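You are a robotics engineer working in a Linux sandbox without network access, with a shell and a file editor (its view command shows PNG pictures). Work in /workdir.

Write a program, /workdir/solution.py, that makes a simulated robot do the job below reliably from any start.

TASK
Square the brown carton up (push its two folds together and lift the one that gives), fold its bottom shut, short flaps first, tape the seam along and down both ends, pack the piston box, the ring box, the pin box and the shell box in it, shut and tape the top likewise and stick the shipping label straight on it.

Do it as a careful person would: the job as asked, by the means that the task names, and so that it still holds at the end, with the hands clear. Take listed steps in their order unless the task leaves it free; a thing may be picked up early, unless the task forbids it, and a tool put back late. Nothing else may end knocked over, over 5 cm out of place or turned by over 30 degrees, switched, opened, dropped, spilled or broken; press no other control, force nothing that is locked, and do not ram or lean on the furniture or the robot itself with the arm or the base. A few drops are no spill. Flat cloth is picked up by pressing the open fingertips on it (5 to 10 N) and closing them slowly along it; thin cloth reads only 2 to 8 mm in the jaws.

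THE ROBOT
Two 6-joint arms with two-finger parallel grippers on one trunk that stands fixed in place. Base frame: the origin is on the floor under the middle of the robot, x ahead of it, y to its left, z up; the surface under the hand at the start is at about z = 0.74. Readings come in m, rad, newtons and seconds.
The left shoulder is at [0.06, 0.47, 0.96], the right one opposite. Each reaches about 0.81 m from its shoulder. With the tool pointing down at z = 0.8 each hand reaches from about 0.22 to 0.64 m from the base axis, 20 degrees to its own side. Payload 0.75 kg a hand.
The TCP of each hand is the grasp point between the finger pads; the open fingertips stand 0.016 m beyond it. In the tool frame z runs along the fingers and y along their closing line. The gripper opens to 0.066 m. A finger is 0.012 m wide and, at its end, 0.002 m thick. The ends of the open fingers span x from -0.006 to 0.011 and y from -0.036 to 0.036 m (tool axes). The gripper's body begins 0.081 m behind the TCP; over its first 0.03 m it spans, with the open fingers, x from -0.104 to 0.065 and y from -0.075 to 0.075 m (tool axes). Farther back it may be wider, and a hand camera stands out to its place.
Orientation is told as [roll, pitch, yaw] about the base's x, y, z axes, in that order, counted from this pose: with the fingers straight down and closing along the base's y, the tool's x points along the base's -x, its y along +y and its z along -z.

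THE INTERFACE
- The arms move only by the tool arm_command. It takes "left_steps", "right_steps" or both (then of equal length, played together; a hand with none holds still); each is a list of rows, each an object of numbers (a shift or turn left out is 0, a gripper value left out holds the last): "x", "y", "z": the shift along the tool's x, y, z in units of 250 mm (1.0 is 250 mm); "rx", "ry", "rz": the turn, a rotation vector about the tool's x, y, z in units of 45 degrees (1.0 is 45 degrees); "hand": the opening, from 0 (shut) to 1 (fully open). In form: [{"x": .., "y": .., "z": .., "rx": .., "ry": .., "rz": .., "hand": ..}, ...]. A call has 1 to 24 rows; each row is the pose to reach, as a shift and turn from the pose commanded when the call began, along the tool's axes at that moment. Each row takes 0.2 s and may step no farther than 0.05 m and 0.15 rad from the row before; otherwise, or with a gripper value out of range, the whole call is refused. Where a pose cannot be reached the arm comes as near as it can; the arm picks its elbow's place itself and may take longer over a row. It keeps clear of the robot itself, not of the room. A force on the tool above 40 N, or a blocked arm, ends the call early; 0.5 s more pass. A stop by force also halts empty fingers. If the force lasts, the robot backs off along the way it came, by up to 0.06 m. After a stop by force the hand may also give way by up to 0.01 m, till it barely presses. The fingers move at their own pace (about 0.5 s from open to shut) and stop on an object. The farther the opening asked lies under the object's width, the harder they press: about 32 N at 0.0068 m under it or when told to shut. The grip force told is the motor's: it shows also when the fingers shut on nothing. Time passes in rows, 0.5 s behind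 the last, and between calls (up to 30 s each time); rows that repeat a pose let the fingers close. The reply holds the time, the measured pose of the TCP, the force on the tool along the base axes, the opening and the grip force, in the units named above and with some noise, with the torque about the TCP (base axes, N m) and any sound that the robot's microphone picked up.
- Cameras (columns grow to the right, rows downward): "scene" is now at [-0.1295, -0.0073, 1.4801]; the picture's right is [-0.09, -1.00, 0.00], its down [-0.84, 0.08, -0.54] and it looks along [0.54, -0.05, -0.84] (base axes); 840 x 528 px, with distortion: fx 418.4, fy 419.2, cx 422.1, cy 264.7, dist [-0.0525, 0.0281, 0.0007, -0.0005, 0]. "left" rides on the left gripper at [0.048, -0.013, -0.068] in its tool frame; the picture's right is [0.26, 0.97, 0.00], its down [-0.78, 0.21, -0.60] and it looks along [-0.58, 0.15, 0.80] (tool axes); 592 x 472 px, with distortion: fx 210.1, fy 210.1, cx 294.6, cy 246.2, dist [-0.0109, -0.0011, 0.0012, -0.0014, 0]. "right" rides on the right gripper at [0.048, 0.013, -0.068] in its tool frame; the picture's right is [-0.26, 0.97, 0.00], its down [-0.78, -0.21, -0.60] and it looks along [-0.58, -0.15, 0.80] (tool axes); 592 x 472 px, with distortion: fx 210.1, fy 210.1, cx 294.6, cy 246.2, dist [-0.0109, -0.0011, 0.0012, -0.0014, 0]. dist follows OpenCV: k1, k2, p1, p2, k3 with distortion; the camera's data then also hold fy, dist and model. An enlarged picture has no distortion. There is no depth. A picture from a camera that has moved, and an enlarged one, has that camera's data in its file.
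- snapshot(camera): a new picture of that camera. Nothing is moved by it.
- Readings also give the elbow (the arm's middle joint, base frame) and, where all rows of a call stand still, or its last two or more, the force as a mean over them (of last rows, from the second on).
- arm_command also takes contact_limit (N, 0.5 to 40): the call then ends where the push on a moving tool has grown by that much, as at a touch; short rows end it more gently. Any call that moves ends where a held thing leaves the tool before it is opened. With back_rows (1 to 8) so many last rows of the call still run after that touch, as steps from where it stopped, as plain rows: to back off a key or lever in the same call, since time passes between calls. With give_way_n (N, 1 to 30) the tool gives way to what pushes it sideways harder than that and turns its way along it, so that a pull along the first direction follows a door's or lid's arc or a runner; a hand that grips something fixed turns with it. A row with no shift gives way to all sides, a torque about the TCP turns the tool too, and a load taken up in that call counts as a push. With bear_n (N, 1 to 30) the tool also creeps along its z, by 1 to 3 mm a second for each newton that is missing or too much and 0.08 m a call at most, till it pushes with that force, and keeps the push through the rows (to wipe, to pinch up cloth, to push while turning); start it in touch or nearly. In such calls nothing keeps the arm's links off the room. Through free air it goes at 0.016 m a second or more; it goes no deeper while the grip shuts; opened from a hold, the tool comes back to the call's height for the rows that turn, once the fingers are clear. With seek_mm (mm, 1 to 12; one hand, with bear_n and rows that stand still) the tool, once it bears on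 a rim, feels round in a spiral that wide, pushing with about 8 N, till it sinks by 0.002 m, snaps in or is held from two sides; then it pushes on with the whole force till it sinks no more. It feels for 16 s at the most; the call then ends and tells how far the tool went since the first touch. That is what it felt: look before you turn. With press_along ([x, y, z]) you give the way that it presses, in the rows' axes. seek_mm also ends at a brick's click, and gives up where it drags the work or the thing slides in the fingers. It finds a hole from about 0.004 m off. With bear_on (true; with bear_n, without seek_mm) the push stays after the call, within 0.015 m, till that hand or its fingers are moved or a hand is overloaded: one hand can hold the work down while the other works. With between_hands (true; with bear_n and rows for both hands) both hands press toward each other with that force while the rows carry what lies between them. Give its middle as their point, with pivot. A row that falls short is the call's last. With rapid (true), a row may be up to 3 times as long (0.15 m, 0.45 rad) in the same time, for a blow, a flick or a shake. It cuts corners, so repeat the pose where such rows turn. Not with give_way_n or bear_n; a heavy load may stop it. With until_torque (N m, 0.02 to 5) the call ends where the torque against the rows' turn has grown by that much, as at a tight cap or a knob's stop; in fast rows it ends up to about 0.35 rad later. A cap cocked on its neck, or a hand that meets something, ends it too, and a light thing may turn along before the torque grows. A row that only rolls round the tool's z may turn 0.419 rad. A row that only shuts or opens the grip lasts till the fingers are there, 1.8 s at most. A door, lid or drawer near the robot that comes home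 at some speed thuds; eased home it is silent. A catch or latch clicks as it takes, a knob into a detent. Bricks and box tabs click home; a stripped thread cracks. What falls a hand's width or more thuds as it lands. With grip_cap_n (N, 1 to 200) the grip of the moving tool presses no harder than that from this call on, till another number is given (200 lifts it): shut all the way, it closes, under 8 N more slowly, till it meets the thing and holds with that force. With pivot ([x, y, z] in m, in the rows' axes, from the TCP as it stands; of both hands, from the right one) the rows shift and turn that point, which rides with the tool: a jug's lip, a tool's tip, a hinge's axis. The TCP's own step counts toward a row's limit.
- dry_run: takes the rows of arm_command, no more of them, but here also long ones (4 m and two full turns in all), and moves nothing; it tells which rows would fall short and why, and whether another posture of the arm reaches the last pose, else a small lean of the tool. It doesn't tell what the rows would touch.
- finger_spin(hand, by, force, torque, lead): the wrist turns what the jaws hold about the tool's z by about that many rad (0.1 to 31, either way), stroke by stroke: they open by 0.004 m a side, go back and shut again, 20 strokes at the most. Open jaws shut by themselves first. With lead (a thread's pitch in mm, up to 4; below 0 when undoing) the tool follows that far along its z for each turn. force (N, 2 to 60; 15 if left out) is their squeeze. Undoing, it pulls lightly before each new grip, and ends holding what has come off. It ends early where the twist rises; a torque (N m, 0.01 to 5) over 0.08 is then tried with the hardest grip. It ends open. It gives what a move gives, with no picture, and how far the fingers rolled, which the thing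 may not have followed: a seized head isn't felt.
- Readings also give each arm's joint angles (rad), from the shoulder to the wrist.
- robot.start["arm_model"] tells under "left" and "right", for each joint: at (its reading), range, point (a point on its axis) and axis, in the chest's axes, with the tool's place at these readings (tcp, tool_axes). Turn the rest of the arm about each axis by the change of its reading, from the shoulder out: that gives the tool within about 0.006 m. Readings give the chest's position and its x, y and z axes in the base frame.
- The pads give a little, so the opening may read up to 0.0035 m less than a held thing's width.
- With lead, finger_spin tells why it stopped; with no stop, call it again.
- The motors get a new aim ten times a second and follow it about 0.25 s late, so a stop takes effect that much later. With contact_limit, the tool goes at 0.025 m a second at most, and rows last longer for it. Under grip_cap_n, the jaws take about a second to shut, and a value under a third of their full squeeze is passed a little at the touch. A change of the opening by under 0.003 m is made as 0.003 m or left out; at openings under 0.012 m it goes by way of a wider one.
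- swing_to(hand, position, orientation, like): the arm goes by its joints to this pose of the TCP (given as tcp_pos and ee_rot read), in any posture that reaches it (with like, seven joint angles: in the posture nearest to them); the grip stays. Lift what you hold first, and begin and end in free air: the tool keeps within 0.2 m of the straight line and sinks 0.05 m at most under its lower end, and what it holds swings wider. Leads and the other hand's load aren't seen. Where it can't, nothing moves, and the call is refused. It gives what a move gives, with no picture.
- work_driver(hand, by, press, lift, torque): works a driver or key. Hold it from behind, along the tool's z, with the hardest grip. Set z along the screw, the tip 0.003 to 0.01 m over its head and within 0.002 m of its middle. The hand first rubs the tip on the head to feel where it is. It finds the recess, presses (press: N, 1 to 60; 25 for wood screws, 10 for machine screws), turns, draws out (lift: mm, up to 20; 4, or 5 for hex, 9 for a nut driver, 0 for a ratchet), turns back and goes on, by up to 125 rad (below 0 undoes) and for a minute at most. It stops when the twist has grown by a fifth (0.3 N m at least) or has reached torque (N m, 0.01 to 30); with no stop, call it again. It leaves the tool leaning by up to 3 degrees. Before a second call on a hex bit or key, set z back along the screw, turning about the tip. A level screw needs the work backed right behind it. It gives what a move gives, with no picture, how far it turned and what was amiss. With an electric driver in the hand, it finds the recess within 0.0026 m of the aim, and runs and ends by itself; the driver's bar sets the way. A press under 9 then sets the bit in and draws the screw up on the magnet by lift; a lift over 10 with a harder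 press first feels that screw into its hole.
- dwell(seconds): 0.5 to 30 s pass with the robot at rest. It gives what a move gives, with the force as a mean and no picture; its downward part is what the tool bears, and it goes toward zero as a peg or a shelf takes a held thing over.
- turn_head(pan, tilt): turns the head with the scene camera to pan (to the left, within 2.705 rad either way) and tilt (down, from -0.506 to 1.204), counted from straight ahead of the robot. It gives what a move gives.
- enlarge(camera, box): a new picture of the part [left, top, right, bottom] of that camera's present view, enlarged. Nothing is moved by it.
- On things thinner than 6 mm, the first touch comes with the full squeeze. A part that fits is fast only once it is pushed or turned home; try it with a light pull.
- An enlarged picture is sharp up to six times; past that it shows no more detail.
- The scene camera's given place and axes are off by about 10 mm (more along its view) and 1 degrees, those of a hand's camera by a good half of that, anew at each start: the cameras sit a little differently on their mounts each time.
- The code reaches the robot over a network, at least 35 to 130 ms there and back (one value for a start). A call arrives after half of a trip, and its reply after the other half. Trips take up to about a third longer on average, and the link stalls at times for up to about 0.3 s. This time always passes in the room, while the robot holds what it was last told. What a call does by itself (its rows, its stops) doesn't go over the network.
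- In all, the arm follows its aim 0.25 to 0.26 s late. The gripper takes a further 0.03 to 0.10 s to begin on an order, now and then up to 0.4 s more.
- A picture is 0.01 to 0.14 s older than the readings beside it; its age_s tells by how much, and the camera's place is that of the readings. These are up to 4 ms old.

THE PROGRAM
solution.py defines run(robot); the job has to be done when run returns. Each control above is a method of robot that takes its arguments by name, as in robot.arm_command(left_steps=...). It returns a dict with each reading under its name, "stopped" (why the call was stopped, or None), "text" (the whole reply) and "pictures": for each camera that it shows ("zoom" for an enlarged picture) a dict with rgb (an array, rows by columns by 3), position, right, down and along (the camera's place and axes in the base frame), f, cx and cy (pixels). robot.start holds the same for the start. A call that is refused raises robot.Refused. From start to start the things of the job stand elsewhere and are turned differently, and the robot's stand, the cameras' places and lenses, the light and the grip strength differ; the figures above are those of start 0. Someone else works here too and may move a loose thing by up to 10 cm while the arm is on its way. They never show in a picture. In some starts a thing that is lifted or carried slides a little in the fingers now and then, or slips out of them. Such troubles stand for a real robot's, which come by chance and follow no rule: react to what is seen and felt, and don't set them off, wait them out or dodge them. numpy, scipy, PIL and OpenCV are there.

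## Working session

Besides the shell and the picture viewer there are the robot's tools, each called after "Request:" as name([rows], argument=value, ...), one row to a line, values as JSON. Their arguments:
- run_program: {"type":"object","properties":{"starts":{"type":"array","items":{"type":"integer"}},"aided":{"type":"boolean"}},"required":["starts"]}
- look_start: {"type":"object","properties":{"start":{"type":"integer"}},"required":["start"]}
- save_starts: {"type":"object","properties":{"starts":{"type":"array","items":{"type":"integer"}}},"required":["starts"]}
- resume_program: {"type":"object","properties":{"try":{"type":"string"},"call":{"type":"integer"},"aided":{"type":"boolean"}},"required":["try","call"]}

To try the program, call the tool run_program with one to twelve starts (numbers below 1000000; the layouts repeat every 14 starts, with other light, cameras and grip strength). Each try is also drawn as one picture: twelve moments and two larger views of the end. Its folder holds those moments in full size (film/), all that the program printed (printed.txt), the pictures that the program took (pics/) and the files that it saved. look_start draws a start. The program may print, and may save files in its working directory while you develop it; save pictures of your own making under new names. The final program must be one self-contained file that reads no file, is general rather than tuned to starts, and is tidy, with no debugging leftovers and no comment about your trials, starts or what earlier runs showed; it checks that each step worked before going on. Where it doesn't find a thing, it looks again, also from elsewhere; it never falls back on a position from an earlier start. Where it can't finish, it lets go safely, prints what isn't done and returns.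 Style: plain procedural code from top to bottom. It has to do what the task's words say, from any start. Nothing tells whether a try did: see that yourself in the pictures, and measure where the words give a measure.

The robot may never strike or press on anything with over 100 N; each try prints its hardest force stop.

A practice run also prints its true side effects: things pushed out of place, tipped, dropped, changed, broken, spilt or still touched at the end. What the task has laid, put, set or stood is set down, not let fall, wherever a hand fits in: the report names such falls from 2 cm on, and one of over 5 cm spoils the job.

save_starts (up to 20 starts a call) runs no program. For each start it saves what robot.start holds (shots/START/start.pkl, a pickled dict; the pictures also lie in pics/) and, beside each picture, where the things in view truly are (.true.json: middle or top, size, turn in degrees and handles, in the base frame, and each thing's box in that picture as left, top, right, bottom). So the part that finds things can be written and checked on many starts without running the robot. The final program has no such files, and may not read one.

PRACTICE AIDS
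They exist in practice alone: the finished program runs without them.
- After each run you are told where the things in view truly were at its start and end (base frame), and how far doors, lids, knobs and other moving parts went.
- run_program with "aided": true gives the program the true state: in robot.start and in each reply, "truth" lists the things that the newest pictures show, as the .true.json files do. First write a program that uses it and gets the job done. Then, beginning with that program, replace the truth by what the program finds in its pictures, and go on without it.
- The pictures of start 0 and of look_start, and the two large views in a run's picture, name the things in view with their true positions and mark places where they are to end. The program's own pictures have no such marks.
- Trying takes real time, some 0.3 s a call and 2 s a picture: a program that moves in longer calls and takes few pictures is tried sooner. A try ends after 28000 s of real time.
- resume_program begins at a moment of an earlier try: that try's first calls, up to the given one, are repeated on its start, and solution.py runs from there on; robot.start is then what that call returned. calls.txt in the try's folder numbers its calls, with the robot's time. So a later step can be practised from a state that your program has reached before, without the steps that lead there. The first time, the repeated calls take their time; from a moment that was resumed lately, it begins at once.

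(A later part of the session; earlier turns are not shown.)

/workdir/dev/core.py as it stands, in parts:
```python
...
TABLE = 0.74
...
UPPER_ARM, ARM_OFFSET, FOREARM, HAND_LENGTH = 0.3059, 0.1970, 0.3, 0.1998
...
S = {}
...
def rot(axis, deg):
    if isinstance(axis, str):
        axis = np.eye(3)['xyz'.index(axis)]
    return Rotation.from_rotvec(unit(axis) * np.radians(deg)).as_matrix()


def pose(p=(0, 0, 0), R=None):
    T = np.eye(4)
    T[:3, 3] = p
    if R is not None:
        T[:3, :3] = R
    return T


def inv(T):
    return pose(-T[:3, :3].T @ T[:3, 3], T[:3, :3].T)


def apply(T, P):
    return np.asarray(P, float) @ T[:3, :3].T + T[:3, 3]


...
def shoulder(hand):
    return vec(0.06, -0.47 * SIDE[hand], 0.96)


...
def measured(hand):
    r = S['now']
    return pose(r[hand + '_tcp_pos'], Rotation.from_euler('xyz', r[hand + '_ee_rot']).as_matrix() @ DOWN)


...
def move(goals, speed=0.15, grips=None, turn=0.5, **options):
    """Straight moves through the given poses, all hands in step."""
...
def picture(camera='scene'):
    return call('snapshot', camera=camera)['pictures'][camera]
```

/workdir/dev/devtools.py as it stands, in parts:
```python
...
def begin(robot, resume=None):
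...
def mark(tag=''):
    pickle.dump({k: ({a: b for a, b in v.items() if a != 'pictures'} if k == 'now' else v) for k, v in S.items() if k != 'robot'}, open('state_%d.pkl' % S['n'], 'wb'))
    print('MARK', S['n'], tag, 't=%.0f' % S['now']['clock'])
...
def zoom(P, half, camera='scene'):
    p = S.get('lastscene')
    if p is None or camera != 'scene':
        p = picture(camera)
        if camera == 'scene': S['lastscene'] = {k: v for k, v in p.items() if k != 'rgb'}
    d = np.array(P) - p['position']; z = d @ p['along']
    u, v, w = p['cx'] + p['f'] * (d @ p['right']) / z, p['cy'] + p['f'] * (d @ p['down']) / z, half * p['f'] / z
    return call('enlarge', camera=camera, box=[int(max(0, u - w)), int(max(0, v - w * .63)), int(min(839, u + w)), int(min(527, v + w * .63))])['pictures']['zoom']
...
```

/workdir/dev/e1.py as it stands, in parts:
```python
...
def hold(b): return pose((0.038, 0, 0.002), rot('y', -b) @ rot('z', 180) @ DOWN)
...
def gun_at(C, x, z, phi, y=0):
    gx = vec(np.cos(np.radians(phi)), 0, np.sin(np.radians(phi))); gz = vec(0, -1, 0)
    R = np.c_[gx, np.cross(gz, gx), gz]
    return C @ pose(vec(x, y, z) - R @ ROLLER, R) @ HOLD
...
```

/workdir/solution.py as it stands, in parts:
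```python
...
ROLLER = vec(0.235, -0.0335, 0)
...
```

```bash
cd /workdir && cat dev/core.py dev/devtools.py dev/e1.py dev/x.sh dev/mock.py
```

```text
import numpy as np
import cv2
from scipy.spatial.transform import Rotation

TABLE = 0.74
DOWN = np.diag([-1.0, 1.0, -1.0])
SIDE = {'left': -1.0, 'right': 1.0}
HANDS = ('left', 'right')
JOINT_RANGE = np.array([[-3.05, 3.05], [-1.81, 1.22], [0.035, 3.1], [-3.05, 3.05], [-1.83, 2.19], [-3.05, 3.05]])
UPPER_ARM, ARM_OFFSET, FOREARM, HAND_LENGTH = 0.3059, 0.1970, 0.3, 0.1998
OWN_SAG = np.array([0.0, 0.179, 0.07, 0.39, 0.162, 0.0])
LOAD_SAG = np.array([0.0, 0.25, 0.25, 0.5, 0.35, 0.5])
JOINT_FRICTION = np.array([0.174, 0.31, 0.12, 0.2, 0.25, 0.18])
GEAR_FRICTION = np.array([0.0, 0.096, 0.068, 0.005, 0.036, 0.0])
TIP = 0.016
PARKED = np.array([0.35, -0.35, 1.6])
S = {}


def vec(*a):
    return np.array(a, float)


def unit(v):
    return np.asarray(v, float) / np.linalg.norm(v)


def rot(axis, deg):
    if isinstance(axis, str):
        axis = np.eye(3)['xyz'.index(axis)]
    return Rotation.from_rotvec(unit(axis) * np.radians(deg)).as_matrix()


def pose(p=(0, 0, 0), R=None):
    T = np.eye(4)
    T[:3, 3] = p
    if R is not None:
        T[:3, :3] = R
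    return T


def inv(T):
    return pose(-T[:3, :3].T @ T[:3, 3], T[:3, :3].T)


def apply(T, P):
    return np.asarray(P, float) @ T[:3, :3].T + T[:3, 3]


def shifted(T, d):
    return pose(T[:3, 3] + d, T[:3, :3])


def turn_between(A, B):
    return Rotation.from_matrix(A[:3, :3].T @ B[:3, :3]).as_rotvec()


def blend(A, B, t):
    return pose(A[:3, 3] + t * (B[:3, 3] - A[:3, 3]), A[:3, :3] @ Rotation.from_rotvec(t * turn_between(A, B)).as_matrix())


def axes(z, y=None, x=None):
    z = unit(z)
    if y is not None:
        x = unit(np.cross(y, z))
    y = unit(np.cross(z, x))
    return np.c_[np.cross(y, z), y, z]


def at_tip(p, R):
    return pose(np.asarray(p, float) - R[:, 2] * TIP, R)


def shoulder(hand):
    return vec(0.06, -0.47 * SIDE[hand], 0.96)


def forward(hand, q):
    s, d = SIDE[hand], np.degrees(q)
    R1 = rot('z', s * d[0])
    elbow = shoulder(hand) + R1 @ rot('y', d[1] + np.degrees(ARM_OFFSET)) @ vec(0, 0, UPPER_ARM)
    R3 = R1 @ rot('y', d[1] + d[2])
    wrist = elbow + R3[:, 2] * FOREARM
    R = R3 @ rot('z', s * d[3]) @ rot('y', d[4]) @ rot('z', s * d[5])
    return pose(wrist + R[:, 2] * HAND_LENGTH, R)


def solve(hand, T, wrist):
    """Joint angles for a tool pose, with the wrist bent one way (1) or the other (-1); None if out of reach."""
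    s = SIDE[hand]
    w = T[:3, 3] - T[:3, 2] * HAND_LENGTH - shoulder(hand)
    c = (w @ w - UPPER_ARM ** 2 - FOREARM ** 2) / (2 * UPPER_ARM * FOREARM)
    if abs(c) > 1:
        return None
    bend, heading = np.arccos(c), np.arctan2(w[1], w[0])
    upper = np.arctan2(np.hypot(w[0], w[1]), w[2]) - np.arctan2(FOREARM * np.sin(bend), UPPER_ARM + FOREARM * c)
    M = (rot('z', np.degrees(heading)) @ rot('y', np.degrees(upper + bend))).T @ T[:3, :3]
    return vec(s * heading, upper - ARM_OFFSET, bend + ARM_OFFSET, s * np.arctan2(wrist * M[1, 2], wrist * M[0, 2]),
               wrist * np.arccos(np.clip(M[2, 2], -1, 1)), s * np.arctan2(wrist * M[2, 1], -wrist * M[2, 0]))


def best_posture(hand, path):
    """The posture at the path's first pose from which all of it can be followed, and its room to the joint limits."""
    poses = [path[0]] + [blend(A, B, t) for A, B in zip(path, path[1:]) for t in (0.25, 0.5, 0.75, 1)]
    best = (None, -9.0)
    for wrist in (1, -1):
        qs = [solve(hand, T, wrist) for T in poses]
        if any(q is None for q in qs):
            break
        qs = np.unwrap(qs, axis=0)
        room = min((qs - JOINT_RANGE[:, 0]).min(), (JOINT_RANGE[:, 1] - qs).min())
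        if room > 0.15 and wrist * joints(hand)[4] > 0:
            return qs[0], room
        if room > best[1]:
            best = (qs[0], room)
    return best


def measured(hand):
    r = S['now']
    return pose(r[hand + '_tcp_pos'], Rotation.from_euler('xyz', r[hand + '_ee_rot']).as_matrix() @ DOWN)


def joints(hand):
    return np.delete(S['now'][hand + '_joint angles'], 2)


def lag(hand, q, way):
    """How far each soft joint stays behind its command, from weight and friction, when it turns the given way."""
    mass, centre = S['load'][hand]

    def energy(q):
        T = forward(hand, q)
        own = 2.0 * UPPER_ARM * np.cos(q[1] + ARM_OFFSET) + 1.66 * FOREARM * np.cos(q[1] + q[2]) + 0.108 * T[2, 2]
        return 9.81 * vec(own, mass * apply(T, centre)[2])

    own, load = ((np.array([energy(q + d) for d in 1e-4 * np.eye(6)]) - energy(q)) / 1e-4).T
    return np.radians(OWN_SAG * own + LOAD_SAG * load + 0.9 * way * (JOINT_FRICTION + GEAR_FRICTION * np.abs(own + load)))


def lead(hand, q):
    """The pose to command so that the arm comes to the posture q, which becomes its aim."""
    S['way'][hand] = np.clip(S['way'][hand] + (q - S['q'][hand]) / 0.002, -1, 1)
    S['q'][hand], S['aim'][hand] = q, forward(hand, q)
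    return forward(hand, q + lag(hand, q, S['way'][hand]))


def halted():
    """After a stop the command of each arm is its measured pose."""
    for hand in HANDS:
        S['aim'][hand] = S['sent'][hand] = measured(hand)
        S['q'][hand] = joints(hand)


def call(name, **args):
    r = getattr(S['robot'], name)(**args)
    if 'clock' in r:
        S['now'] = r
    trace(name, args, r)
    return r


def play(paths, grips=None, **options):
    """Lead the arms through rows of postures, 24 to a call. Returns why they stopped, or None."""
    rows = {hand: [] for hand in paths}
    last = {hand: S['sent'][hand] for hand in paths}
    for i in range(len(next(iter(paths.values())))):
        to = {hand: lead(hand, path[i]) for hand, path in paths.items()}
        n = max(1, int(np.ceil(max(steps(last[h], to[h], 0.24, 0.72) for h in paths))))
        for hand in paths:
            rows[hand] += [blend(last[hand], to[hand], (k + 1) / n) for k in range(n)]
        last = to
    for a in range(0, len(next(iter(rows.values()))), 24):
        args = {}
        for hand in paths:
            args[hand + '_steps'] = []
            for T in rows[hand][a:a + 24]:
                d = inv(S['sent'][hand]) @ T
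                row = dict(zip(('x', 'y', 'z'), (d[:3, 3] / 0.25).tolist()))
                row.update(zip(('rx', 'ry', 'rz'), (turn_between(np.eye(4), d) / (np.pi / 4)).tolist()))
                if grips and hand in grips:
                    row['hand'] = float(np.clip(grips[hand] / 0.066, 0, 1))
                args[hand + '_steps'].append(row)
            S['sent'][hand] = T
        stopped = call('arm_command', **args, **options)['stopped']
        if stopped:
            halted()
            return stopped
    return None


def steps(A, B, speed, turn):
    return max(np.linalg.norm(B[:3, 3] - A[:3, 3]) / speed, np.linalg.norm(turn_between(A, B)) / turn) / 0.2


def move(goals, speed=0.15, grips=None, turn=0.5, **options):
    """Straight moves through the given poses, all hands in step."""
    goals = {h: (g if isinstance(g, list) else [g]) for h, g in goals.items()}
    last = {h: S['aim'][h] for h in goals}
    paths = {h: [S['q'][h]] for h in goals}
    for i in range(max(len(g) for g in goals.values())):
        to = {h: g[min(i, len(g) - 1)] for h, g in goals.items()}
        n = max(1, int(np.ceil(max(steps(last[h], to[h], speed, turn) for h in goals))))
        for h, path in paths.items():
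            for k in range(n):
                q = solve(h, blend(last[h], to[h], (k + 1) / n), np.sign(path[-1][4]))
                if q is None:
                    raise RuntimeError('out of reach')
                path.append(np.unwrap([path[-1], q], axis=0)[1])
        last = to
    return play({h: path[1:] for h, path in paths.items()}, grips, **options)


def swing(goals, speed=0.2, grips=None):
    """Move through the given postures along straight lines in joint space, all hands in step."""
    paths = {}
    for hand, postures in goals.items():
        path = [S['q'][hand]]
        for q in np.atleast_2d(postures):
            line = np.linspace(path[-1], q, 7)
            n = sum(steps(forward(hand, a), forward(hand, b), speed, 0.62) for a, b in zip(line, line[1:]))
            n = max(1, int(np.ceil(max(n, np.abs(q - path[-1]).max() / 0.16))))
            path += list(np.linspace(path[-1], q, n + 1)[1:])
        paths[hand] = path[1:]
    n = max(len(path) for path in paths.values())
    return play({h: path + [path[-1]] * (n - len(path)) for h, path in paths.items()}, grips)


def anchor(hand):
    """Tell the arm its aim in absolute terms, since rows only count from the last command."""
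    T = lead(hand, S['q'][hand])
    call('swing_to', hand=hand, position=T[:3, 3].tolist(), like=np.insert(S['q'][hand], 2, 0.0).tolist(),
         orientation=Rotation.from_matrix(T[:3, :3] @ DOWN).as_euler('xyz').tolist())
    S['sent'][hand] = T


def park(*hands):
    swing({hand: np.r_[PARKED, S['q'][hand][3:]] for hand in hands})


def goto(paths, grips=None):
    """Bring each hand to the first pose of its path, by way of its parking place if the wrist has far to turn."""
    goals = {}
    for hand, path in paths.items():
        q, room = best_posture(hand, path)
        if room < 0:
            raise RuntimeError('out of reach %s %.2f' % (hand, room))
        now = S['q'][hand]
        goals[hand] = [np.r_[PARKED, now[3:]], np.r_[PARKED, q[3:]], q] if np.abs(q - now)[3:].max() > 0.8 else [q]
    return swing(goals, grips=grips)


def grip(hand, width, rows=2, **options):
    return play({hand: [S['q'][hand]] * rows}, {hand: width}, **options)


def picture(camera='scene'):
    return call('snapshot', camera=camera)['pictures'][camera]

import pickle, os, sys, time
np.set_printoptions(precision=3, suppress=True, linewidth=200)
LOG = []
def trace(name, args, r):
    S['n'] = S.get('n', 0) + 1
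    if 'truth' in r:
        S.setdefault('truth', {})
        S['seen'] = [t['name'] for t in r['truth']]
        for t in r['truth']:
            S['truth'][t['name']] = t
    with open('log.pkl', 'ab') as f:
        pickle.dump((S['n'], name, args, {k: v for k, v in r.items() if k != 'pictures'}, {h: S['aim'][h].copy() for h in HANDS}), f)
    if r.get('stopped'):
        print('  #%d %s STOPPED: %s' % (S['n'], name, r['stopped'][11:90]))
    extra = [l for l in r['text'].split('\n') if l.split(':')[0] not in KNOWN and 'allow a turn' not in l and l != 'taken' and 'of its own' not in l and not l.startswith('stop') and 'mean force' not in l]
    if extra:
        print('  #%d %s' % (S['n'], ' | '.join(extra)[:400]))
KNOWN = {'clock', 'chest position', 'chest axes', 'head pan, tilt'} | {h + '_' + k for h in HANDS for k in ('tcp_pos', 'ee_rot', 'wrist_force', 'wrist_torque', 'opening', 'grasp_force', 'joint angles', 'elbow')}
def begin(robot, resume=None):
    if resume:
        S.update(pickle.load(open('/workdir/runs/%s/state_%d.pkl' % resume, 'rb')))
        S['robot'] = robot
        if 'clock' in robot.start: S['now'] = robot.start
        if 'sent' not in S:
            S['sent'] = dict(S['aim']); S['q'] = {h: joints(h) for h in HANDS}; S['way'] = {h: np.zeros(6) for h in HANDS}; S['load'] = {h: (0, np.zeros(3)) for h in HANDS}
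        return
    S.update(robot=robot, now=robot.start, n=0)
    S['aim'] = {h: measured(h) for h in HANDS}
    S['sent'] = dict(S['aim']); S['q'] = {h: joints(h) for h in HANDS}; S['way'] = {h: np.zeros(6) for h in HANDS}; S['load'] = {h: (0, np.zeros(3)) for h in HANDS}
    S['truth'] = {t['name']: t for t in robot.start.get('truth', [])}
def mark(tag=''):
    pickle.dump({k: ({a: b for a, b in v.items() if a != 'pictures'} if k == 'now' else v) for k, v in S.items() if k != 'robot'}, open('state_%d.pkl' % S['n'], 'wb'))
    print('MARK', S['n'], tag, 't=%.0f' % S['now']['clock'])
def show(hand, tag=''):
    M = measured(hand); A = S['aim'][hand]; r = S['now']
    print('#%d %s %s p' % (S['n'], tag, hand[0]), M[:3, 3], 'lag mm', np.round((A[:3, 3] - M[:3, 3]) * 1000).astype(int), 'deg', np.round(np.degrees(M[:3, :3] @ turn_between(M, A)), 1), 'F', r[hand + '_wrist_force'], 'o', r[hand + '_opening'], r[hand + '_grasp_force'], 'WRONG BRANCH' if np.abs(joints(hand) - S['q'][hand]).max() > 0.5 else '')
def angles(tag=''):
    out = []
    for n in S.get('seen', []):
        t = S['truth'][n]
        if 'now' in t:
            out.append('%s=%.1f' % (''.join(w[0] for w in n.split()[2:]), t['now']))
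    c = S['truth'].get('brown carton', {})
    print('#%d %s' % (S['n'], tag), ' '.join(sorted(o for o in out if not o.endswith('=0.0') and not o.endswith('=-0.0'))), c.get('centre'), c.get('yaw'), c.get('tilt'))
def zoom(P, half, camera='scene'):
    p = S.get('lastscene')
    if p is None or camera != 'scene':
        p = picture(camera)
        if camera == 'scene': S['lastscene'] = {k: v for k, v in p.items() if k != 'rgb'}
    d = np.array(P) - p['position']; z = d @ p['along']
    u, v, w = p['cx'] + p['f'] * (d @ p['right']) / z, p['cy'] + p['f'] * (d @ p['down']) / z, half * p['f'] / z
    return call('enlarge', camera=camera, box=[int(max(0, u - w)), int(max(0, v - w * .63)), int(min(839, u + w)), int(min(527, v + w * .63))])['pictures']['zoom']
def look_pose(hand, pos, target, up=(0, 0, -1)):
    al = unit(np.array(target, float) - pos); ri = unit(np.cross(al, up)); dn = np.cross(al, ri)
    s = -SIDE[hand]
    C = np.array([[s * 0.2588, 0.9659, 0], [-0.775, s * 0.2077, -0.597], [-0.577, s * 0.1545, 0.802]]).T
    u, _, vt = np.linalg.svd(np.c_[ri, dn, al] @ C.T); R = u @ vt
    return pose(np.array(pos) - R @ vec(0.048, -s * 0.013, -0.068), R)
def hzoom(hand, box):
    return call('enlarge', camera=hand, box=box)
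def true_frame():
    picture(); t = S['truth']['brown carton inside']
    return pose((t['top'][0], t['top'][1], TABLE), rot('z', t['yaw']))
def reach_ok(goals, tag=''):
    for h, g in goals.items():
        for T in (g if isinstance(g, list) else [g]):
            q = solve(h, T, 1)
            print(tag, h, 'reach %.3f' % np.linalg.norm(T[:3, 3] - T[:3, 2] * HAND_LENGTH - shoulder(h)), None if q is None else np.degrees(q).round().astype(int).tolist())

def on_face(B, c, n, u, tilt):
    R = rot(u, tilt) @ axes(n, y=u)
    corner = vec(0.009 if R[:, 0] @ n > 0 else -0.006, 0, TIP)
    reach = (R @ corner) @ n
    return B @ pose(np.array(c) - R[:, 2] * TIP - np.array(n) * (reach - TIP * (R[:, 2] @ n)), R)
def ends(C, gap, z, tilt):
    return {h: on_face(C, (SIDE[h] * (0.1085 + gap), 0, z), vec(-SIDE[h], 0, 0), vec(0, -SIDE[h], 0), tilt) for h in HANDS}
def long_flap(C, hand, H, a, r, elev, x=0.0, roll=0):
    s = -SIDE[hand]; a = np.radians(a); t = 0.008
    p = vec(x, s * (0.075 - r * np.sin(a) + t * np.cos(a)), H + r * np.cos(a) + t * np.sin(a))
    z = vec(0, -s * np.cos(np.radians(elev)), -np.sin(np.radians(elev)))
    return C @ at_tip(p, axes(z, x=(0, 0, -1)) @ rot('z', roll))
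def straddle(C, hand, u, z, tilt=10, lean=6):
    s = SIDE[hand]
    R = rot('x', lean) @ rot('y', s * tilt) @ axes((0, 0, -1), x=(0, -1, 0))
    return C @ at_tip((s * (0.105 + u), 0.005, z), R)
ROLLER = vec(0.235, -0.0335, 0)
def hold(b): return pose((0.038, 0, 0.002), rot('y', -b) @ rot('z', 180) @ DOWN)
HOLD = hold(62)
def gun_at(C, x, z, phi, y=0):
    gx = vec(np.cos(np.radians(phi)), 0, np.sin(np.radians(phi))); gz = vec(0, -1, 0)
    R = np.c_[gx, np.cross(gz, gx), gz]
    return C @ pose(vec(x, y, z) - R @ ROLLER, R) @ HOLD
def gun_truth(C):
    t = S['truth']['red tape gun']; c = apply(inv(C), t['centre']); d = c - apply(inv(C), t['handles'][0])
    print('   gun centre', c, 'phi %.0f side %.0f' % (np.degrees(np.arctan2(d[2], d[0])) % 360 - 10.3, np.degrees(np.arcsin(d[1] / np.linalg.norm(d)))), [n for n in S['seen'] if 'tape' in n])
def presser(C, x, y, z, elev=27):
    return C @ at_tip((x, y, z + 0.0055), axes((0, -np.cos(np.radians(elev)), -np.sin(np.radians(elev))), x=(0, 0, 1)))
def run(robot):
    begin(robot, ('019_start6', 137)); S['load'] = {h: (0, np.zeros(3)) for h in HANDS}
    C = true_frame(); H = 0.177
    move({'left': [presser(C, -0.02, -0.018, H + 0.003), presser(C, -0.02, -0.016, H - 0.04)]}, 0.03); show('left'); picture(); angles()
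    t = S['truth']['red tape gun']; G = pose(t['handles'][0], rot('z', t['yaw'] + 12))
    E = pose((0.245, -0.0335, -0.029))
    arc = [G @ E @ pose(R=rot('y', a)) @ inv(E) @ hold(a) for a in np.linspace(0, 66, 7)]
    over = shifted(arc[0], (0, 0, 0.15))
    goto({'right': [over] + arc}, {'right': 0.066}); show('right'); picture('right')
    move({'right': arc[0]}, 0.06); show('right'); picture('right')
    grip('right', 0); S['load']['right'] = (0.3, np.zeros(3))
    move({'right': arc[1:]}, 0.08); show('right'); zoom((0.5, -0.44, 0.87), 0.22); print(S['truth']['red tape gun'])
    S['load']['right'] = (0.48, apply(inv(HOLD), (0.11, 0, 0)))
    T = shifted(arc[-1], (0, 0, 0.06)); move({'right': [T, pose(T[:3, 3], rot('y', -20) @ T[:3, :3])]}); show('right'); zoom((0.5, -0.44, 0.93), 0.22); print(S['truth']['red tape gun']); picture('right')
    C = true_frame(); S['C'] = C
    swing({'right': solve('right', gun_at(C, 0.19, 0.2, 260), 1)}, 0.15); show('right'); picture(); gun_truth(C); angles(); picture('right')
    mark()
#!/bin/bash
# x.sh exp.py : solution.py = core + devtools + experiment
cd /workdir; cat dev/core.py dev/devtools.py "$@" > solution.py; python3 -m py_compile solution.py
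#!/usr/bin/env python3
"""mock.py : run solution.py on an ideal kinematic robot (resume state + frozen truth) to catch reach errors"""
import sys, os, pickle, numpy as np
os.makedirs('/tmp/mock', exist_ok=True); os.chdir('/tmp/mock')
if os.path.exists('log.pkl'): os.remove('log.pkl')
G = {}; exec(compile(open('/workdir/solution.py').read(), 'solution.py', 'exec'), G); globals().update({k: v for k, v in G.items() if not k.startswith('__')})
for n in ('show', 'angles', 'zoom', 'hzoom', 'trace', 'mark'): G[n] = lambda *a, **k: None
class Mock:
    class Refused(Exception): pass
    start = {}
    q = None
    def init(s):
        if s.q is None:
            s.q = {h: joints(h) for h in HANDS}; s.T = dict(SENT0); s.r = dict(S['now']); s.n = 0; s.rows = 0
    def reply(s):
        r = dict(s.r); r['stopped'] = None; r['text'] = ''; r.pop('truth', None); s.n += 1
        for h in HANDS:
            r[h + '_tcp_pos'] = s.T[h][:3, 3]; r[h + '_ee_rot'] = Rotation.from_matrix(s.T[h][:3, :3] @ DOWN).as_euler('xyz'); r[h + '_joint angles'] = np.insert(s.q[h], 2, 0)
        return r
    def arm_command(s, **a):
        s.init()
        for h in HANDS:
            if h + '_steps' not in a: continue
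            T0 = s.T[h]; bad = None
            for i, w in enumerate(a[h + '_steps']):
                T = T0 @ pose(vec(*[w.get(k, 0) for k in 'xyz']) * .25, Rotation.from_rotvec(vec(*[w.get('r' + k, 0) for k in 'xyz']) * np.pi / 4).as_matrix())
                if np.linalg.norm(T[:3, 3] - s.T[h][:3, 3]) > .05 or np.linalg.norm(turn_between(s.T[h], T)) > .15: bad = 'row too long'
                q = solve(h, T, 1); s.T[h] = T
                if q is not None: q = min([np.unwrap([s.q[h], solve(h, T, k)], axis=0)[1] for k in (1, -1)], key=lambda c: np.abs(c - s.q[h]).sum())
                if q is None: bad = 'out of reach %.3f' % np.linalg.norm(T[:3, 3] - T[:3, 2] * HAND_LENGTH - shoulder(h)); continue
                q = np.unwrap([s.q[h], q], axis=0)[1]
                if np.any(q < JOINT_RANGE[:, 0]) or np.any(q > JOINT_RANGE[:, 1]): bad = 'limit %s' % np.degrees(q).round()
                elif np.abs(q - s.q[h]).max() > .5: bad = 'fast %s' % np.degrees(q).round()
                s.q[h] = q
            if bad:
                import traceback; print('  !!', h, bad, [f.lineno for f in traceback.extract_stack() if f.filename == 'solution.py'])
        return s.reply()
    def swing_to(s, hand, position, orientation, like):
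        s.init(); s.q[hand] = np.delete(like, 2); s.T[hand] = forward(hand, s.q[hand]); return s.reply()
    def snapshot(s, camera): return {'pictures': {camera: None}, 'text': ''}
    def __getattr__(s, n): return lambda **a: (s.init(), s.reply())[1]
b0 = G['begin']
def b1(*a):
    global SENT0
    b0(*a); SENT0 = dict(S['sent'])
G['begin'] = b1
m = Mock(); G['run'](m); print('mock ok, calls', m.n)
```

View /workdir/start0/pics/000_scene.png

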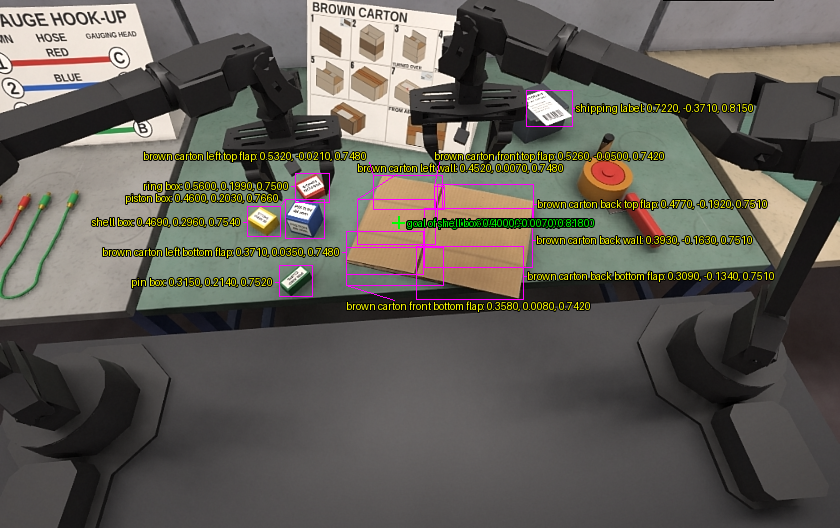

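Request:
resume_program(try="019_start6", call=137, aided=true)

```text
start 6: the program ran to its end; ended at 196 s after 19 calls; force stops 0; side effects: pk carton front bottom is still touched; pk gun is still touched; pk carton back bottom is still touched; picture: runs/022_start6/film.png
truly, at the start (base frame, m): brown carton middle [0.415, 0.035, 0.742], turned -90.0 degrees; piston box middle [0.56, 0.275, 0.766], turned -33.0 degrees; brown carton inside top [0.37, 0.035, 0.818], turned -90.0 degrees; ring box middle [0.335, 0.339, 0.75], turned -177.0 degrees; pin box middle [0.611, 0.187, 0.752], turned -18.0 degrees; shell box middle [0.448, 0.37, 0.754], turned -120.0 degrees; shipping label middle [0.615, -0.31, 0.815], turned -90.0 degrees; brown carton back bottom flap middle [0.326, -0.115, 0.751], turned to 0.0 degrees (shut 90.0, open 0.0); brown carton back wall middle [0.415, -0.115, 0.751], turned to 178.0 degrees (shut 90.0, open 0.0); brown carton front bottom flap middle [0.326, 0.035, 0.742], turned to 0.0 degrees (shut 90.0, open 0.0); brown carton left bottom flap middle [0.33, 0.065, 0.748], turned to 0.0 degrees (shut 90.0, open 0.0); brown carton left wall middle [0.415, 0.065, 0.748], turned to 2.0 degrees (shut 90.0, open 0.0); brown carton back top flap middle [0.504, -0.115, 0.751], turned to 0.0 degrees (shut 90.0, open 0.0); brown carton front top flap middle [0.504, 0.035, 0.742], turned to 0.0 degrees (shut 90.0, open 0.0); brown carton left top flap middle [0.5, 0.065, 0.748], turned to 0.0 degrees (shut 90.0, open 0.0); label feeder middle [0.641, -0.31, 0.777], turned -90.0 degrees
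truly, at the end (base frame, m): brown carton middle [0.301, -0.076, 0.866], turned -44.0 degrees; piston box middle [0.56, 0.275, 0.766], turned -33.0 degrees; brown carton inside top [0.354, -0.021, 0.911], turned -44.0 degrees; ring box middle [0.335, 0.339, 0.75], turned -177.0 degrees; pin box middle [0.611, 0.187, 0.752], turned -18.0 degrees; shell box middle [0.448, 0.37, 0.754], turned -120.0 degrees; shipping label middle [0.615, -0.31, 0.815], turned -90.0 degrees; brown carton front bottom flap middle [0.328, -0.048, 0.917], turned to 90.5 degrees (shut 90.0, open 0.0); brown carton back bottom flap middle [0.386, 0.003, 0.917], turned to 90.0 degrees (shut 90.0, open 0.0); brown carton left bottom flap middle [0.306, 0.024, 0.908], turned to 97.4 degrees (shut 90.0, open 0.0); brown carton right bottom flap middle [0.407, -0.07, 0.909], turned to 95.8 degrees (shut 90.0, open 0.0); red tape gun middle [0.525, -0.219, 1.065], turned -173.0 degrees; brown carton back wall middle [0.413, 0.03, 0.866], turned to 92.6 degrees (shut 90.0, open 0.0); brown carton left wall middle [0.28, 0.052, 0.866], turned to 87.4 degrees (shut 90.0, open 0.0); brown carton right wall middle [0.433, -0.097, 0.866], turned to 87.4 degrees (shut 90.0, open 0.0); brown carton front top flap middle [0.302, -0.075, 0.778], turned to 1.5 degrees (shut 90.0, open 0.0)
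truly, parts that move: brown carton back bottom flap turns from 90 (shut) to 0 (open) degrees: 0 at the start, 0 to 90 on the way, 90 at the end; brown carton back wall turns from 90 (shut) to 0 (open) degrees: 178 at the start, 92.6 to 178 on the way, 92.6 at the end; brown carton front bottom flap turns from 90 (shut) to 0 (open) degrees: 0 at the start, 0 to 90.5 on the way, 90.5 at the end; brown carton left bottom flap turns from 90 (shut) to 0 (open) degrees: 0 at the start, 0 to 97.5 on the way, 97.4 at the end; brown carton left wall turns from 90 (shut) to 0 (open) degrees: 2 at the start, 2 to 87.4 on the way, 87.4 at the end; brown carton back top flap turns from 90 (shut) to 0 (open) degrees: 0 at the start, -0.6 to 0.8 on the way, 0.8 at the end; brown carton front top flap turns from 90 (shut) to 0 (open) degrees: 0 at the start, 0 to 4 on the way, 1.5 at the end; brown carton left top flap turns from 90 (shut) to 0 (open) degrees: 0 at the start, 0 to 0 on the way, -0 at the end
#139  l p [ 0.341 -0.009  0.923] lag mm [ -3   5 -34] deg [ 3.6  0.5 -0.2] F [1.3, -0.4, 12.1] o 0.0 19.9 
#140  bbf=89.8 bw=92.6 fbf=90.5 ftf=1.5 lbf=97.4 lw=87.4 rbf=95.9 [0.301, -0.076, 0.866] -44.0 90
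#142  r p [ 0.378 -0.447  0.925] lag mm [ 0  0 -4] deg [ 0.1  0.2 -0.2] F [0.9, 0.4, 1.7] o 0.0657 0.1 
#144  r p [ 0.381 -0.447  0.774] lag mm [-3  0 -3] deg [0.1 0.5 0.2] F [2.4, -0.9, 1.7] o 0.0657 0.0 
#147  r p [ 0.522 -0.405  0.942] lag mm [1 3 0] deg [ 0.4 -0.2 -0.1] F [-5.9, -0.6, -5.1] o 0.0218 28.4 
{'name': 'red tape gun', 'centre': [0.571, -0.377, 0.912], 'size': [0.307, 0.125, 0.058], 'yaw': 13.0, 'tilt': 27, 'foot_top_z': [0.816, 1.007], 'handles': [[0.494, -0.413, 0.954]]}
#149  r p [ 0.524 -0.403  1.002] lag mm [-1  0  0] deg [-0.1  0.  -0. ] F [6.5, 1.3, -4.7] o 0.0215 27.8 
{'name': 'red tape gun', 'centre': [0.578, -0.376, 0.971], 'size': [0.307, 0.125, 0.058], 'yaw': 10.0, 'tilt': 27, 'foot_top_z': [0.872, 1.071], 'handles': [[0.499, -0.408, 1.015]]}
#154  r p [ 0.536 -0.202  1.131] lag mm [ 1  1 -3] deg [ 0.   0.4 -0. ] F [-9.2, -3.1, -9.5] o 0.0218 28.0 
   gun centre [ 0.261 -0.024  0.325] phi 258 side -15 ['red tape gun']
#155  bbf=90.0 btf=0.8 bw=92.6 fbf=90.5 lbf=97.4 lw=87.4 rbf=95.8 rw=87.4 [0.301, -0.076, 0.866] -44.0 90
MARK 156  t=196
```

```bash
cd /workdir && ls runs/022_start6/pics && cat dev/last.sh dev/mont.py dev/cam.py && python3 dev/mont.py m1.png 3 0.75 runs/022_start6/pics/*.png
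```

```text
172_scene.json
172_scene.png
173_scene.json
173_scene.png
175_scene.json
175_scene.png
178_right.json
178_right.png
181_right.json
181_right.png
184_zoom.json
184_zoom.png
186_zoom.json
186_zoom.png
187_right.json
187_right.png
188_scene.json
188_scene.png
191_scene.json
191_scene.png
192_right.json
192_right.png
#!/bin/bash
# last.sh pattern n cols scale : montage of last n matching pictures of newest run
d=$(ls -d /workdir/runs/* | tail -1); cd $d/pics; /workdir/dev/mont.py /workdir/m1.png $3 $4 $(ls *.png | grep -E "$1" | sort -n | tail -$2); echo $d
#!/usr/bin/env python3
"""mont.py out cols scale files... -> montage with names"""
import sys,glob,os
from PIL import Image,ImageDraw
out=sys.argv[1];cols=int(sys.argv[2]);sc=float(sys.argv[3]);fs=sys.argv[4:]
ims=[Image.open(f).convert('RGB') for f in fs]
ims=[i.resize((int(i.width*sc),int(i.height*sc)),Image.LANCZOS) for i in ims]
w=max(i.width for i in ims);h=max(i.height for i in ims)
M=Image.new('RGB',(w*cols,h*((len(ims)+cols-1)//cols)))
for k,(i,f) in enumerate(zip(ims,fs)):
    d=ImageDraw.Draw(i);d.rectangle([0,0,7*len(os.path.basename(f)),12],fill=(0,0,0));d.text((2,0),os.path.basename(f)[:-4],fill=(255,255,0))
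    M.paste(i,((k%cols)*w,(k//cols)*h))
M.save(out)
import json,numpy as np,cv2
from PIL import Image
def load(path):
    path=path.replace('.png','')
    p=json.load(open(path+'.json'))
    p={k:(np.array(v) if isinstance(v,list) else v) for k,v in p.items()}
    p['rgb']=np.array(Image.open(path+'.png').convert('RGB'))
    return p
def KD(p):
    return np.array([[p['f'],0,p['cx']],[0,p.get('fy',p['f']),p['cy']],[0,0,1.]]),np.array(p.get('dist',np.zeros(5)),float)
def RC(p):
    R=np.c_[p['right'],p['down'],p['along']];u,_,vt=np.linalg.svd(R);return u@vt
def proj(p,P):
    K,D=KD(p);P=np.asarray(P,float);c=(P.reshape(-1,3)-p['position'])@RC(p)
    x=c[:,0]/c[:,2];y=c[:,1]/c[:,2];r2=x*x+y*y;k=1+D[0]*r2+D[1]*r2*r2
    xd=x*k+2*D[2]*x*y+D[3]*(r2+2*x*x);yd=y*k+D[2]*(r2+2*y*y)+2*D[3]*x*y
    return np.c_[K[0,0]*xd+K[0,2],K[1,1]*yd+K[1,2]].reshape(P.shape[:-1]+(2,))
def ray(p,uv):
    K,D=KD(p);q=cv2.undistortPoints(np.array(uv,float).reshape(-1,1,2),K,D).reshape(-1,2)
    d=np.c_[q,np.ones(len(q))]@RC(p).T;return d/np.linalg.norm(d,axis=1)[:,None]
def onz(p,uv,z):
    d=ray(p,uv);return p['position']+d*((z-p['position'][2])/d[:,2])[:,None]
def ortho(p,z,x0,x1,y0,y1,res=0.0005,grid=0.02):
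    X,Y=np.meshgrid(np.arange(x1,x0,-res),np.arange(y1,y0,-res),indexing='ij')
    uv=proj(p,np.dstack([X,Y,np.full_like(X,z)])).astype(np.float32)
    im=cv2.remap(p['rgb'],uv[...,0],uv[...,1],cv2.INTER_CUBIC)
    if grid:
        for x in np.arange(np.ceil(x0/grid)*grid,x1,grid):
            r=int((x1-x)/res);im[r:r+1,::3]=(255,255,0);cv2.putText(im,'%.2f'%x,(0,r),0,0.35,(255,255,0))
        for y in np.arange(np.ceil(y0/grid)*grid,y1,grid):
            c=int((y1-y)/res);im[::3,c:c+1]=(255,255,0);cv2.putText(im,'%.2f'%y,(c,10),0,0.35,(255,255,0))
    return im
import pickle
def log(run):
    f=open(f'/workdir/runs/{run}/log.pkl','rb');L={}
    while True:
        try: e=pickle.load(f);L[e[0]]=e
        except EOFError: return L
def reading(L,n):
    while 'clock' not in L[n][3]: n-=1
    return L[n][3]
```

```bash
cd /workdir/runs/022_start6/pics && python3 /workdir/dev/mont.py /workdir/m1.png 3 0.75 178_right.png 184_zoom.png 186_zoom.png 187_right.png 191_scene.png 192_right.png
```

```text
(no output)
```

View /workdir/m1.png

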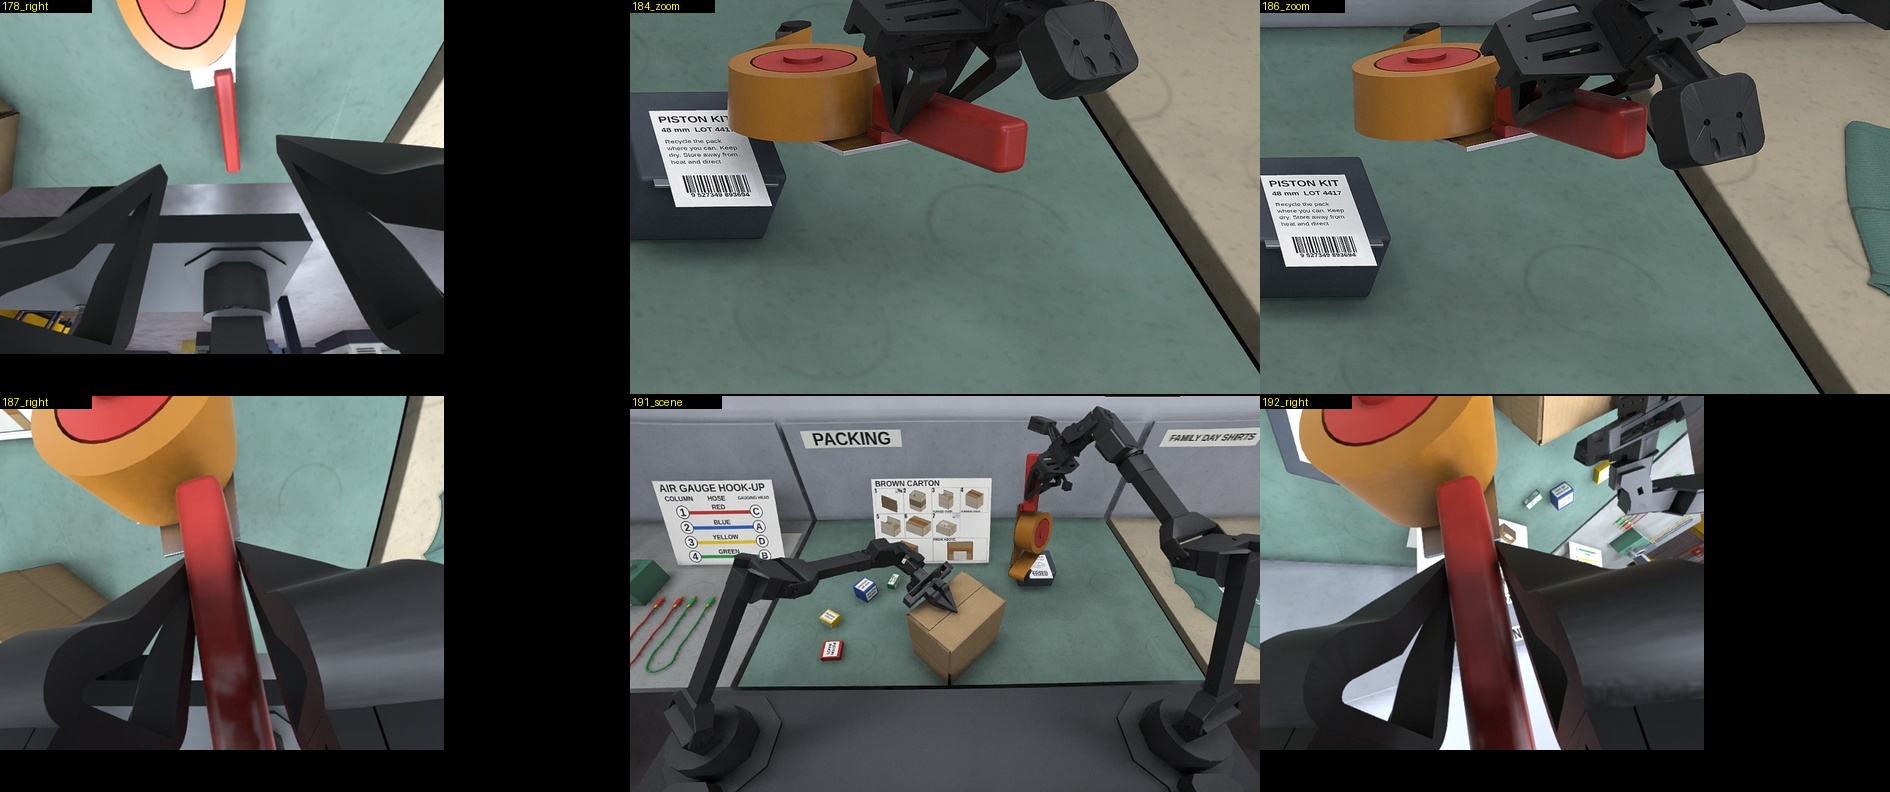

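```bash
cd /workdir
cat > /tmp/reach.py <<'E'
exec(open('/workdir/dev/core.py').read()); exec(open('/workdir/dev/e1.py').read().split('def run')[0])
np.set_printoptions(precision=3, suppress=True, linewidth=200)
def rr(T,h='right'): return np.linalg.norm(T[:3,3]-T[:3,2]*HAND_LENGTH-shoulder(h))
for C in (pose((0.354,-0.021,TABLE),rot('z',-44)),pose((0.35,-0.08,TABLE),rot('z',-30)),pose((0.35,-0.12,TABLE),rot('z',-45)),pose((0.35,-0.12,TABLE),rot('z',-60))):
  print(C[:2,3], round(np.degrees(np.arctan2(C[1,0],C[0,0]))))
  for b in (30,47,62):
    HOLD=hold(b)
    for H in (0.177,0.101):
      print(' b',b,'H',H,'far',[round(rr(gun_at(C,0.121,H-0.05,p)),3) for p in (210,230,250)],'corner',[round(rr(gun_at(C,0.121,H+0.02,p)),3) for p in (230,250,270)],'ncorner',[round(rr(gun_at(C,-0.121,H+0.02,p)),3) for p in (270,290,310)],'near',[round(rr(gun_at(C,-0.121,H-0.05,p)),3) for p in (290,310,330,350)])
E
python3 /tmp/reach.py | sed 's/np.float64//g; s/[()]//g'
```

```text
[ 0.354 -0.021] -44
 b 30 H 0.177 far [0.46, 0.439, 0.422] corner [0.462, 0.455, 0.449] ncorner [0.484, 0.53, 0.57] near [0.498, 0.546, 0.587, 0.618]
 b 30 H 0.101 far [0.462, 0.426, 0.397] corner [0.438, 0.42, 0.408] ncorner [0.446, 0.496, 0.544] near [0.473, 0.529, 0.581, 0.624]
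 b 47 H 0.177 far [0.515, 0.494, 0.477] corner [0.52, 0.513, 0.507] ncorner [0.538, 0.585, 0.627] near [0.551, 0.601, 0.644, 0.677]
 b 47 H 0.101 far [0.514, 0.477, 0.447] corner [0.493, 0.474, 0.462] ncorner [0.496, 0.549, 0.599] near [0.522, 0.581, 0.636, 0.681]
 b 62 H 0.177 far [0.566, 0.545, 0.528] corner [0.571, 0.564, 0.558] ncorner [0.587, 0.634, 0.676] near [0.6, 0.65, 0.693, 0.726]
 b 62 H 0.101 far [0.562, 0.526, 0.497] corner [0.544, 0.526, 0.514] ncorner [0.545, 0.597, 0.648] near [0.57, 0.629, 0.683, 0.729]
[ 0.35 -0.08] -30
 b 30 H 0.177 far [0.547, 0.512, 0.47] corner [0.532, 0.501, 0.463] ncorner [0.413, 0.429, 0.446] near [0.39, 0.415, 0.442, 0.467]
 b 30 H 0.101 far [0.548, 0.501, 0.448] corner [0.511, 0.468, 0.422] ncorner [0.367, 0.387, 0.412] near [0.357, 0.392, 0.434, 0.475]
 b 47 H 0.177 far [0.602, 0.566, 0.522] corner [0.588, 0.555, 0.515] ncorner [0.471, 0.488, 0.504] near [0.447, 0.472, 0.499, 0.526]
 b 47 H 0.101 far [0.6, 0.551, 0.495] corner [0.564, 0.519, 0.472] ncorner [0.423, 0.443, 0.47] near [0.411, 0.447, 0.489, 0.531]
 b 62 H 0.177 far [0.649, 0.613, 0.569] corner [0.636, 0.602, 0.563] ncorner [0.523, 0.539, 0.556] near [0.498, 0.523, 0.55, 0.576]
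 b 62 H 0.101 far [0.646, 0.596, 0.54] corner [0.611, 0.566, 0.519] ncorner [0.475, 0.495, 0.521] near [0.462, 0.497, 0.538, 0.58]
[ 0.35 -0.12] -45
 b 30 H 0.177 far [0.449, 0.421, 0.39] corner [0.444, 0.426, 0.406] ncorner [0.411, 0.451, 0.486] near [0.413, 0.458, 0.497, 0.529]
 b 30 H 0.101 far [0.451, 0.407, 0.363] corner [0.419, 0.388, 0.359] ncorner [0.365, 0.41, 0.456] near [0.382, 0.437, 0.49, 0.535]
 b 47 H 0.177 far [0.505, 0.476, 0.445] corner [0.502, 0.483, 0.462] ncorner [0.467, 0.508, 0.544] near [0.468, 0.514, 0.554, 0.587]
 b 47 H 0.101 far [0.504, 0.458, 0.413] corner [0.474, 0.442, 0.413] ncorner [0.419, 0.465, 0.511] near [0.434, 0.49, 0.545, 0.592]
 b 62 H 0.177 far [0.554, 0.525, 0.495] corner [0.551, 0.533, 0.512] ncorner [0.517, 0.557, 0.592] near [0.517, 0.562, 0.603, 0.635]
 b 62 H 0.101 far [0.55, 0.505, 0.461] corner [0.523, 0.492, 0.464] ncorner [0.468, 0.514, 0.56] near [0.482, 0.538, 0.592, 0.639]
[ 0.35 -0.12] -60
 b 30 H 0.177 far [0.346, 0.329, 0.321] corner [0.359, 0.363, 0.372] ncorner [0.445, 0.506, 0.558] near [0.473, 0.534, 0.583, 0.619]
 b 30 H 0.101 far [0.349, 0.311, 0.286] corner [0.327, 0.317, 0.32] ncorner [0.403, 0.471, 0.532] near [0.447, 0.517, 0.577, 0.625]
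 b 47 H 0.177 far [0.402, 0.385, 0.378] corner [0.417, 0.422, 0.431] ncorner [0.496, 0.559, 0.613] near [0.524, 0.587, 0.638, 0.676]
 b 47 H 0.101 far [0.4, 0.363, 0.34] corner [0.383, 0.375, 0.377] ncorner [0.45, 0.521, 0.585] near [0.493, 0.566, 0.63, 0.68]
 b 62 H 0.177 far [0.453, 0.437, 0.43] corner [0.469, 0.473, 0.482] ncorner [0.541, 0.604, 0.659] near [0.568, 0.631, 0.684, 0.721]
 b 62 H 0.101 far [0.448, 0.413, 0.391] corner [0.434, 0.426, 0.429] ncorner [0.495, 0.565, 0.629] near [0.536, 0.61, 0.674, 0.725]
```

```bash
cd /workdir && python3 - <<'E'
s=open('dev/e1.py').read().split('def run')[0]
open('dev/h1.py','w').write(s+'''
from scipy.optimize import least_squares
def carton_now():
    t = S['truth']['brown carton inside']
    return pose((t['top'][0], t['top'][1], TABLE), rot('z', t['yaw']))
def true_gun(prior):
    t = S['truth']['red tape gun']
    def P(v): return prior @ pose(v[:3], Rotation.from_rotvec(v[3:]).as_matrix())
    def res(v):
        G = P(v); y = np.radians(t['yaw'])
        return np.r_[(G[:3, 3] - t['handles'][0]) / 3e-4, (apply(G, (0.0934, 0.017, 0)) - t['centre']) / 3e-4,
                     (np.degrees(np.arccos(G[2, 2])) - t.get('tilt', 0)) / 0.3, (G[1, 0] * np.cos(y) - G[0, 0] * np.sin(y)) / 0.004, v[3:] / 0.1]
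    return P(least_squares(res, np.zeros(6)).x)
def gun_report(tag=''):
    global HOLD
    M = measured('right'); G = true_gun(M @ inv(HOLD)); HOLD = inv(G) @ M; S['HOLD'] = HOLD
    C = carton_now(); g = inv(C) @ G; r = S['now']
    F = C[:3, :3].T @ r['right_wrist_force']
    print('#%d %s roller' % (S['n'], tag), np.round(apply(g, ROLLER) * 1000).astype(int), 'phi %.0f side %.0f twist %.0f' % (np.degrees(np.arctan2(g[2, 0], g[0, 0])) % 360, np.degrees(np.arcsin(g[1, 0])), np.degrees(np.arcsin(g[1, 1]))),
          'F', np.round(F).astype(int), 'C', C[:2, 3], S['truth']['brown carton inside']['yaw'], [S['truth'].get('brown carton %s flap' % n, {}).get('now') for n in FLAPS])
FLAPS = ('front bottom', 'back bottom')
''')
E
cat > dev/e1.py <<'E'
def run(robot):
    global HOLD
    begin(robot, ('022_start6', 156)); H = 0.177; HOLD = hold(47)
    picture(); gun_report()
    def go(x, z, phi, speed=0.04):
        move({'right': gun_at(carton_now(), x, z, phi)}, speed); gun_report('%d %d %d' % (x * 1000, z * 1000, phi))
    go(0.16, 0.17, 245, 0.1); go(0.145, H - 0.05, 235); go(0.135, H - 0.05, 235); go(0.125, H - 0.05, 235); go(0.116, H - 0.05, 235)
    zoom((0.42, -0.08, 0.9), 0.15)
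    for z in (0.035, 0.02, 0.005): go(0.116, H - z, 235)
    for a, phi in ((30, 240), (60, 245), (90, 250)):
        a = np.radians(a); go(0.105 + 0.011 * np.cos(a), H + 0.011 * np.sin(a), phi)
    zoom((0.42, -0.08, 0.9), 0.15)
    for x, phi in ((0.085, 260), (0.06, 270)): go(x, H + 0.008, phi)
    zoom((0.42, -0.08, 0.9), 0.15)
    mark()
E
dev/x.sh dev/h1.py dev/e1.py
```

```text
(no output)
```

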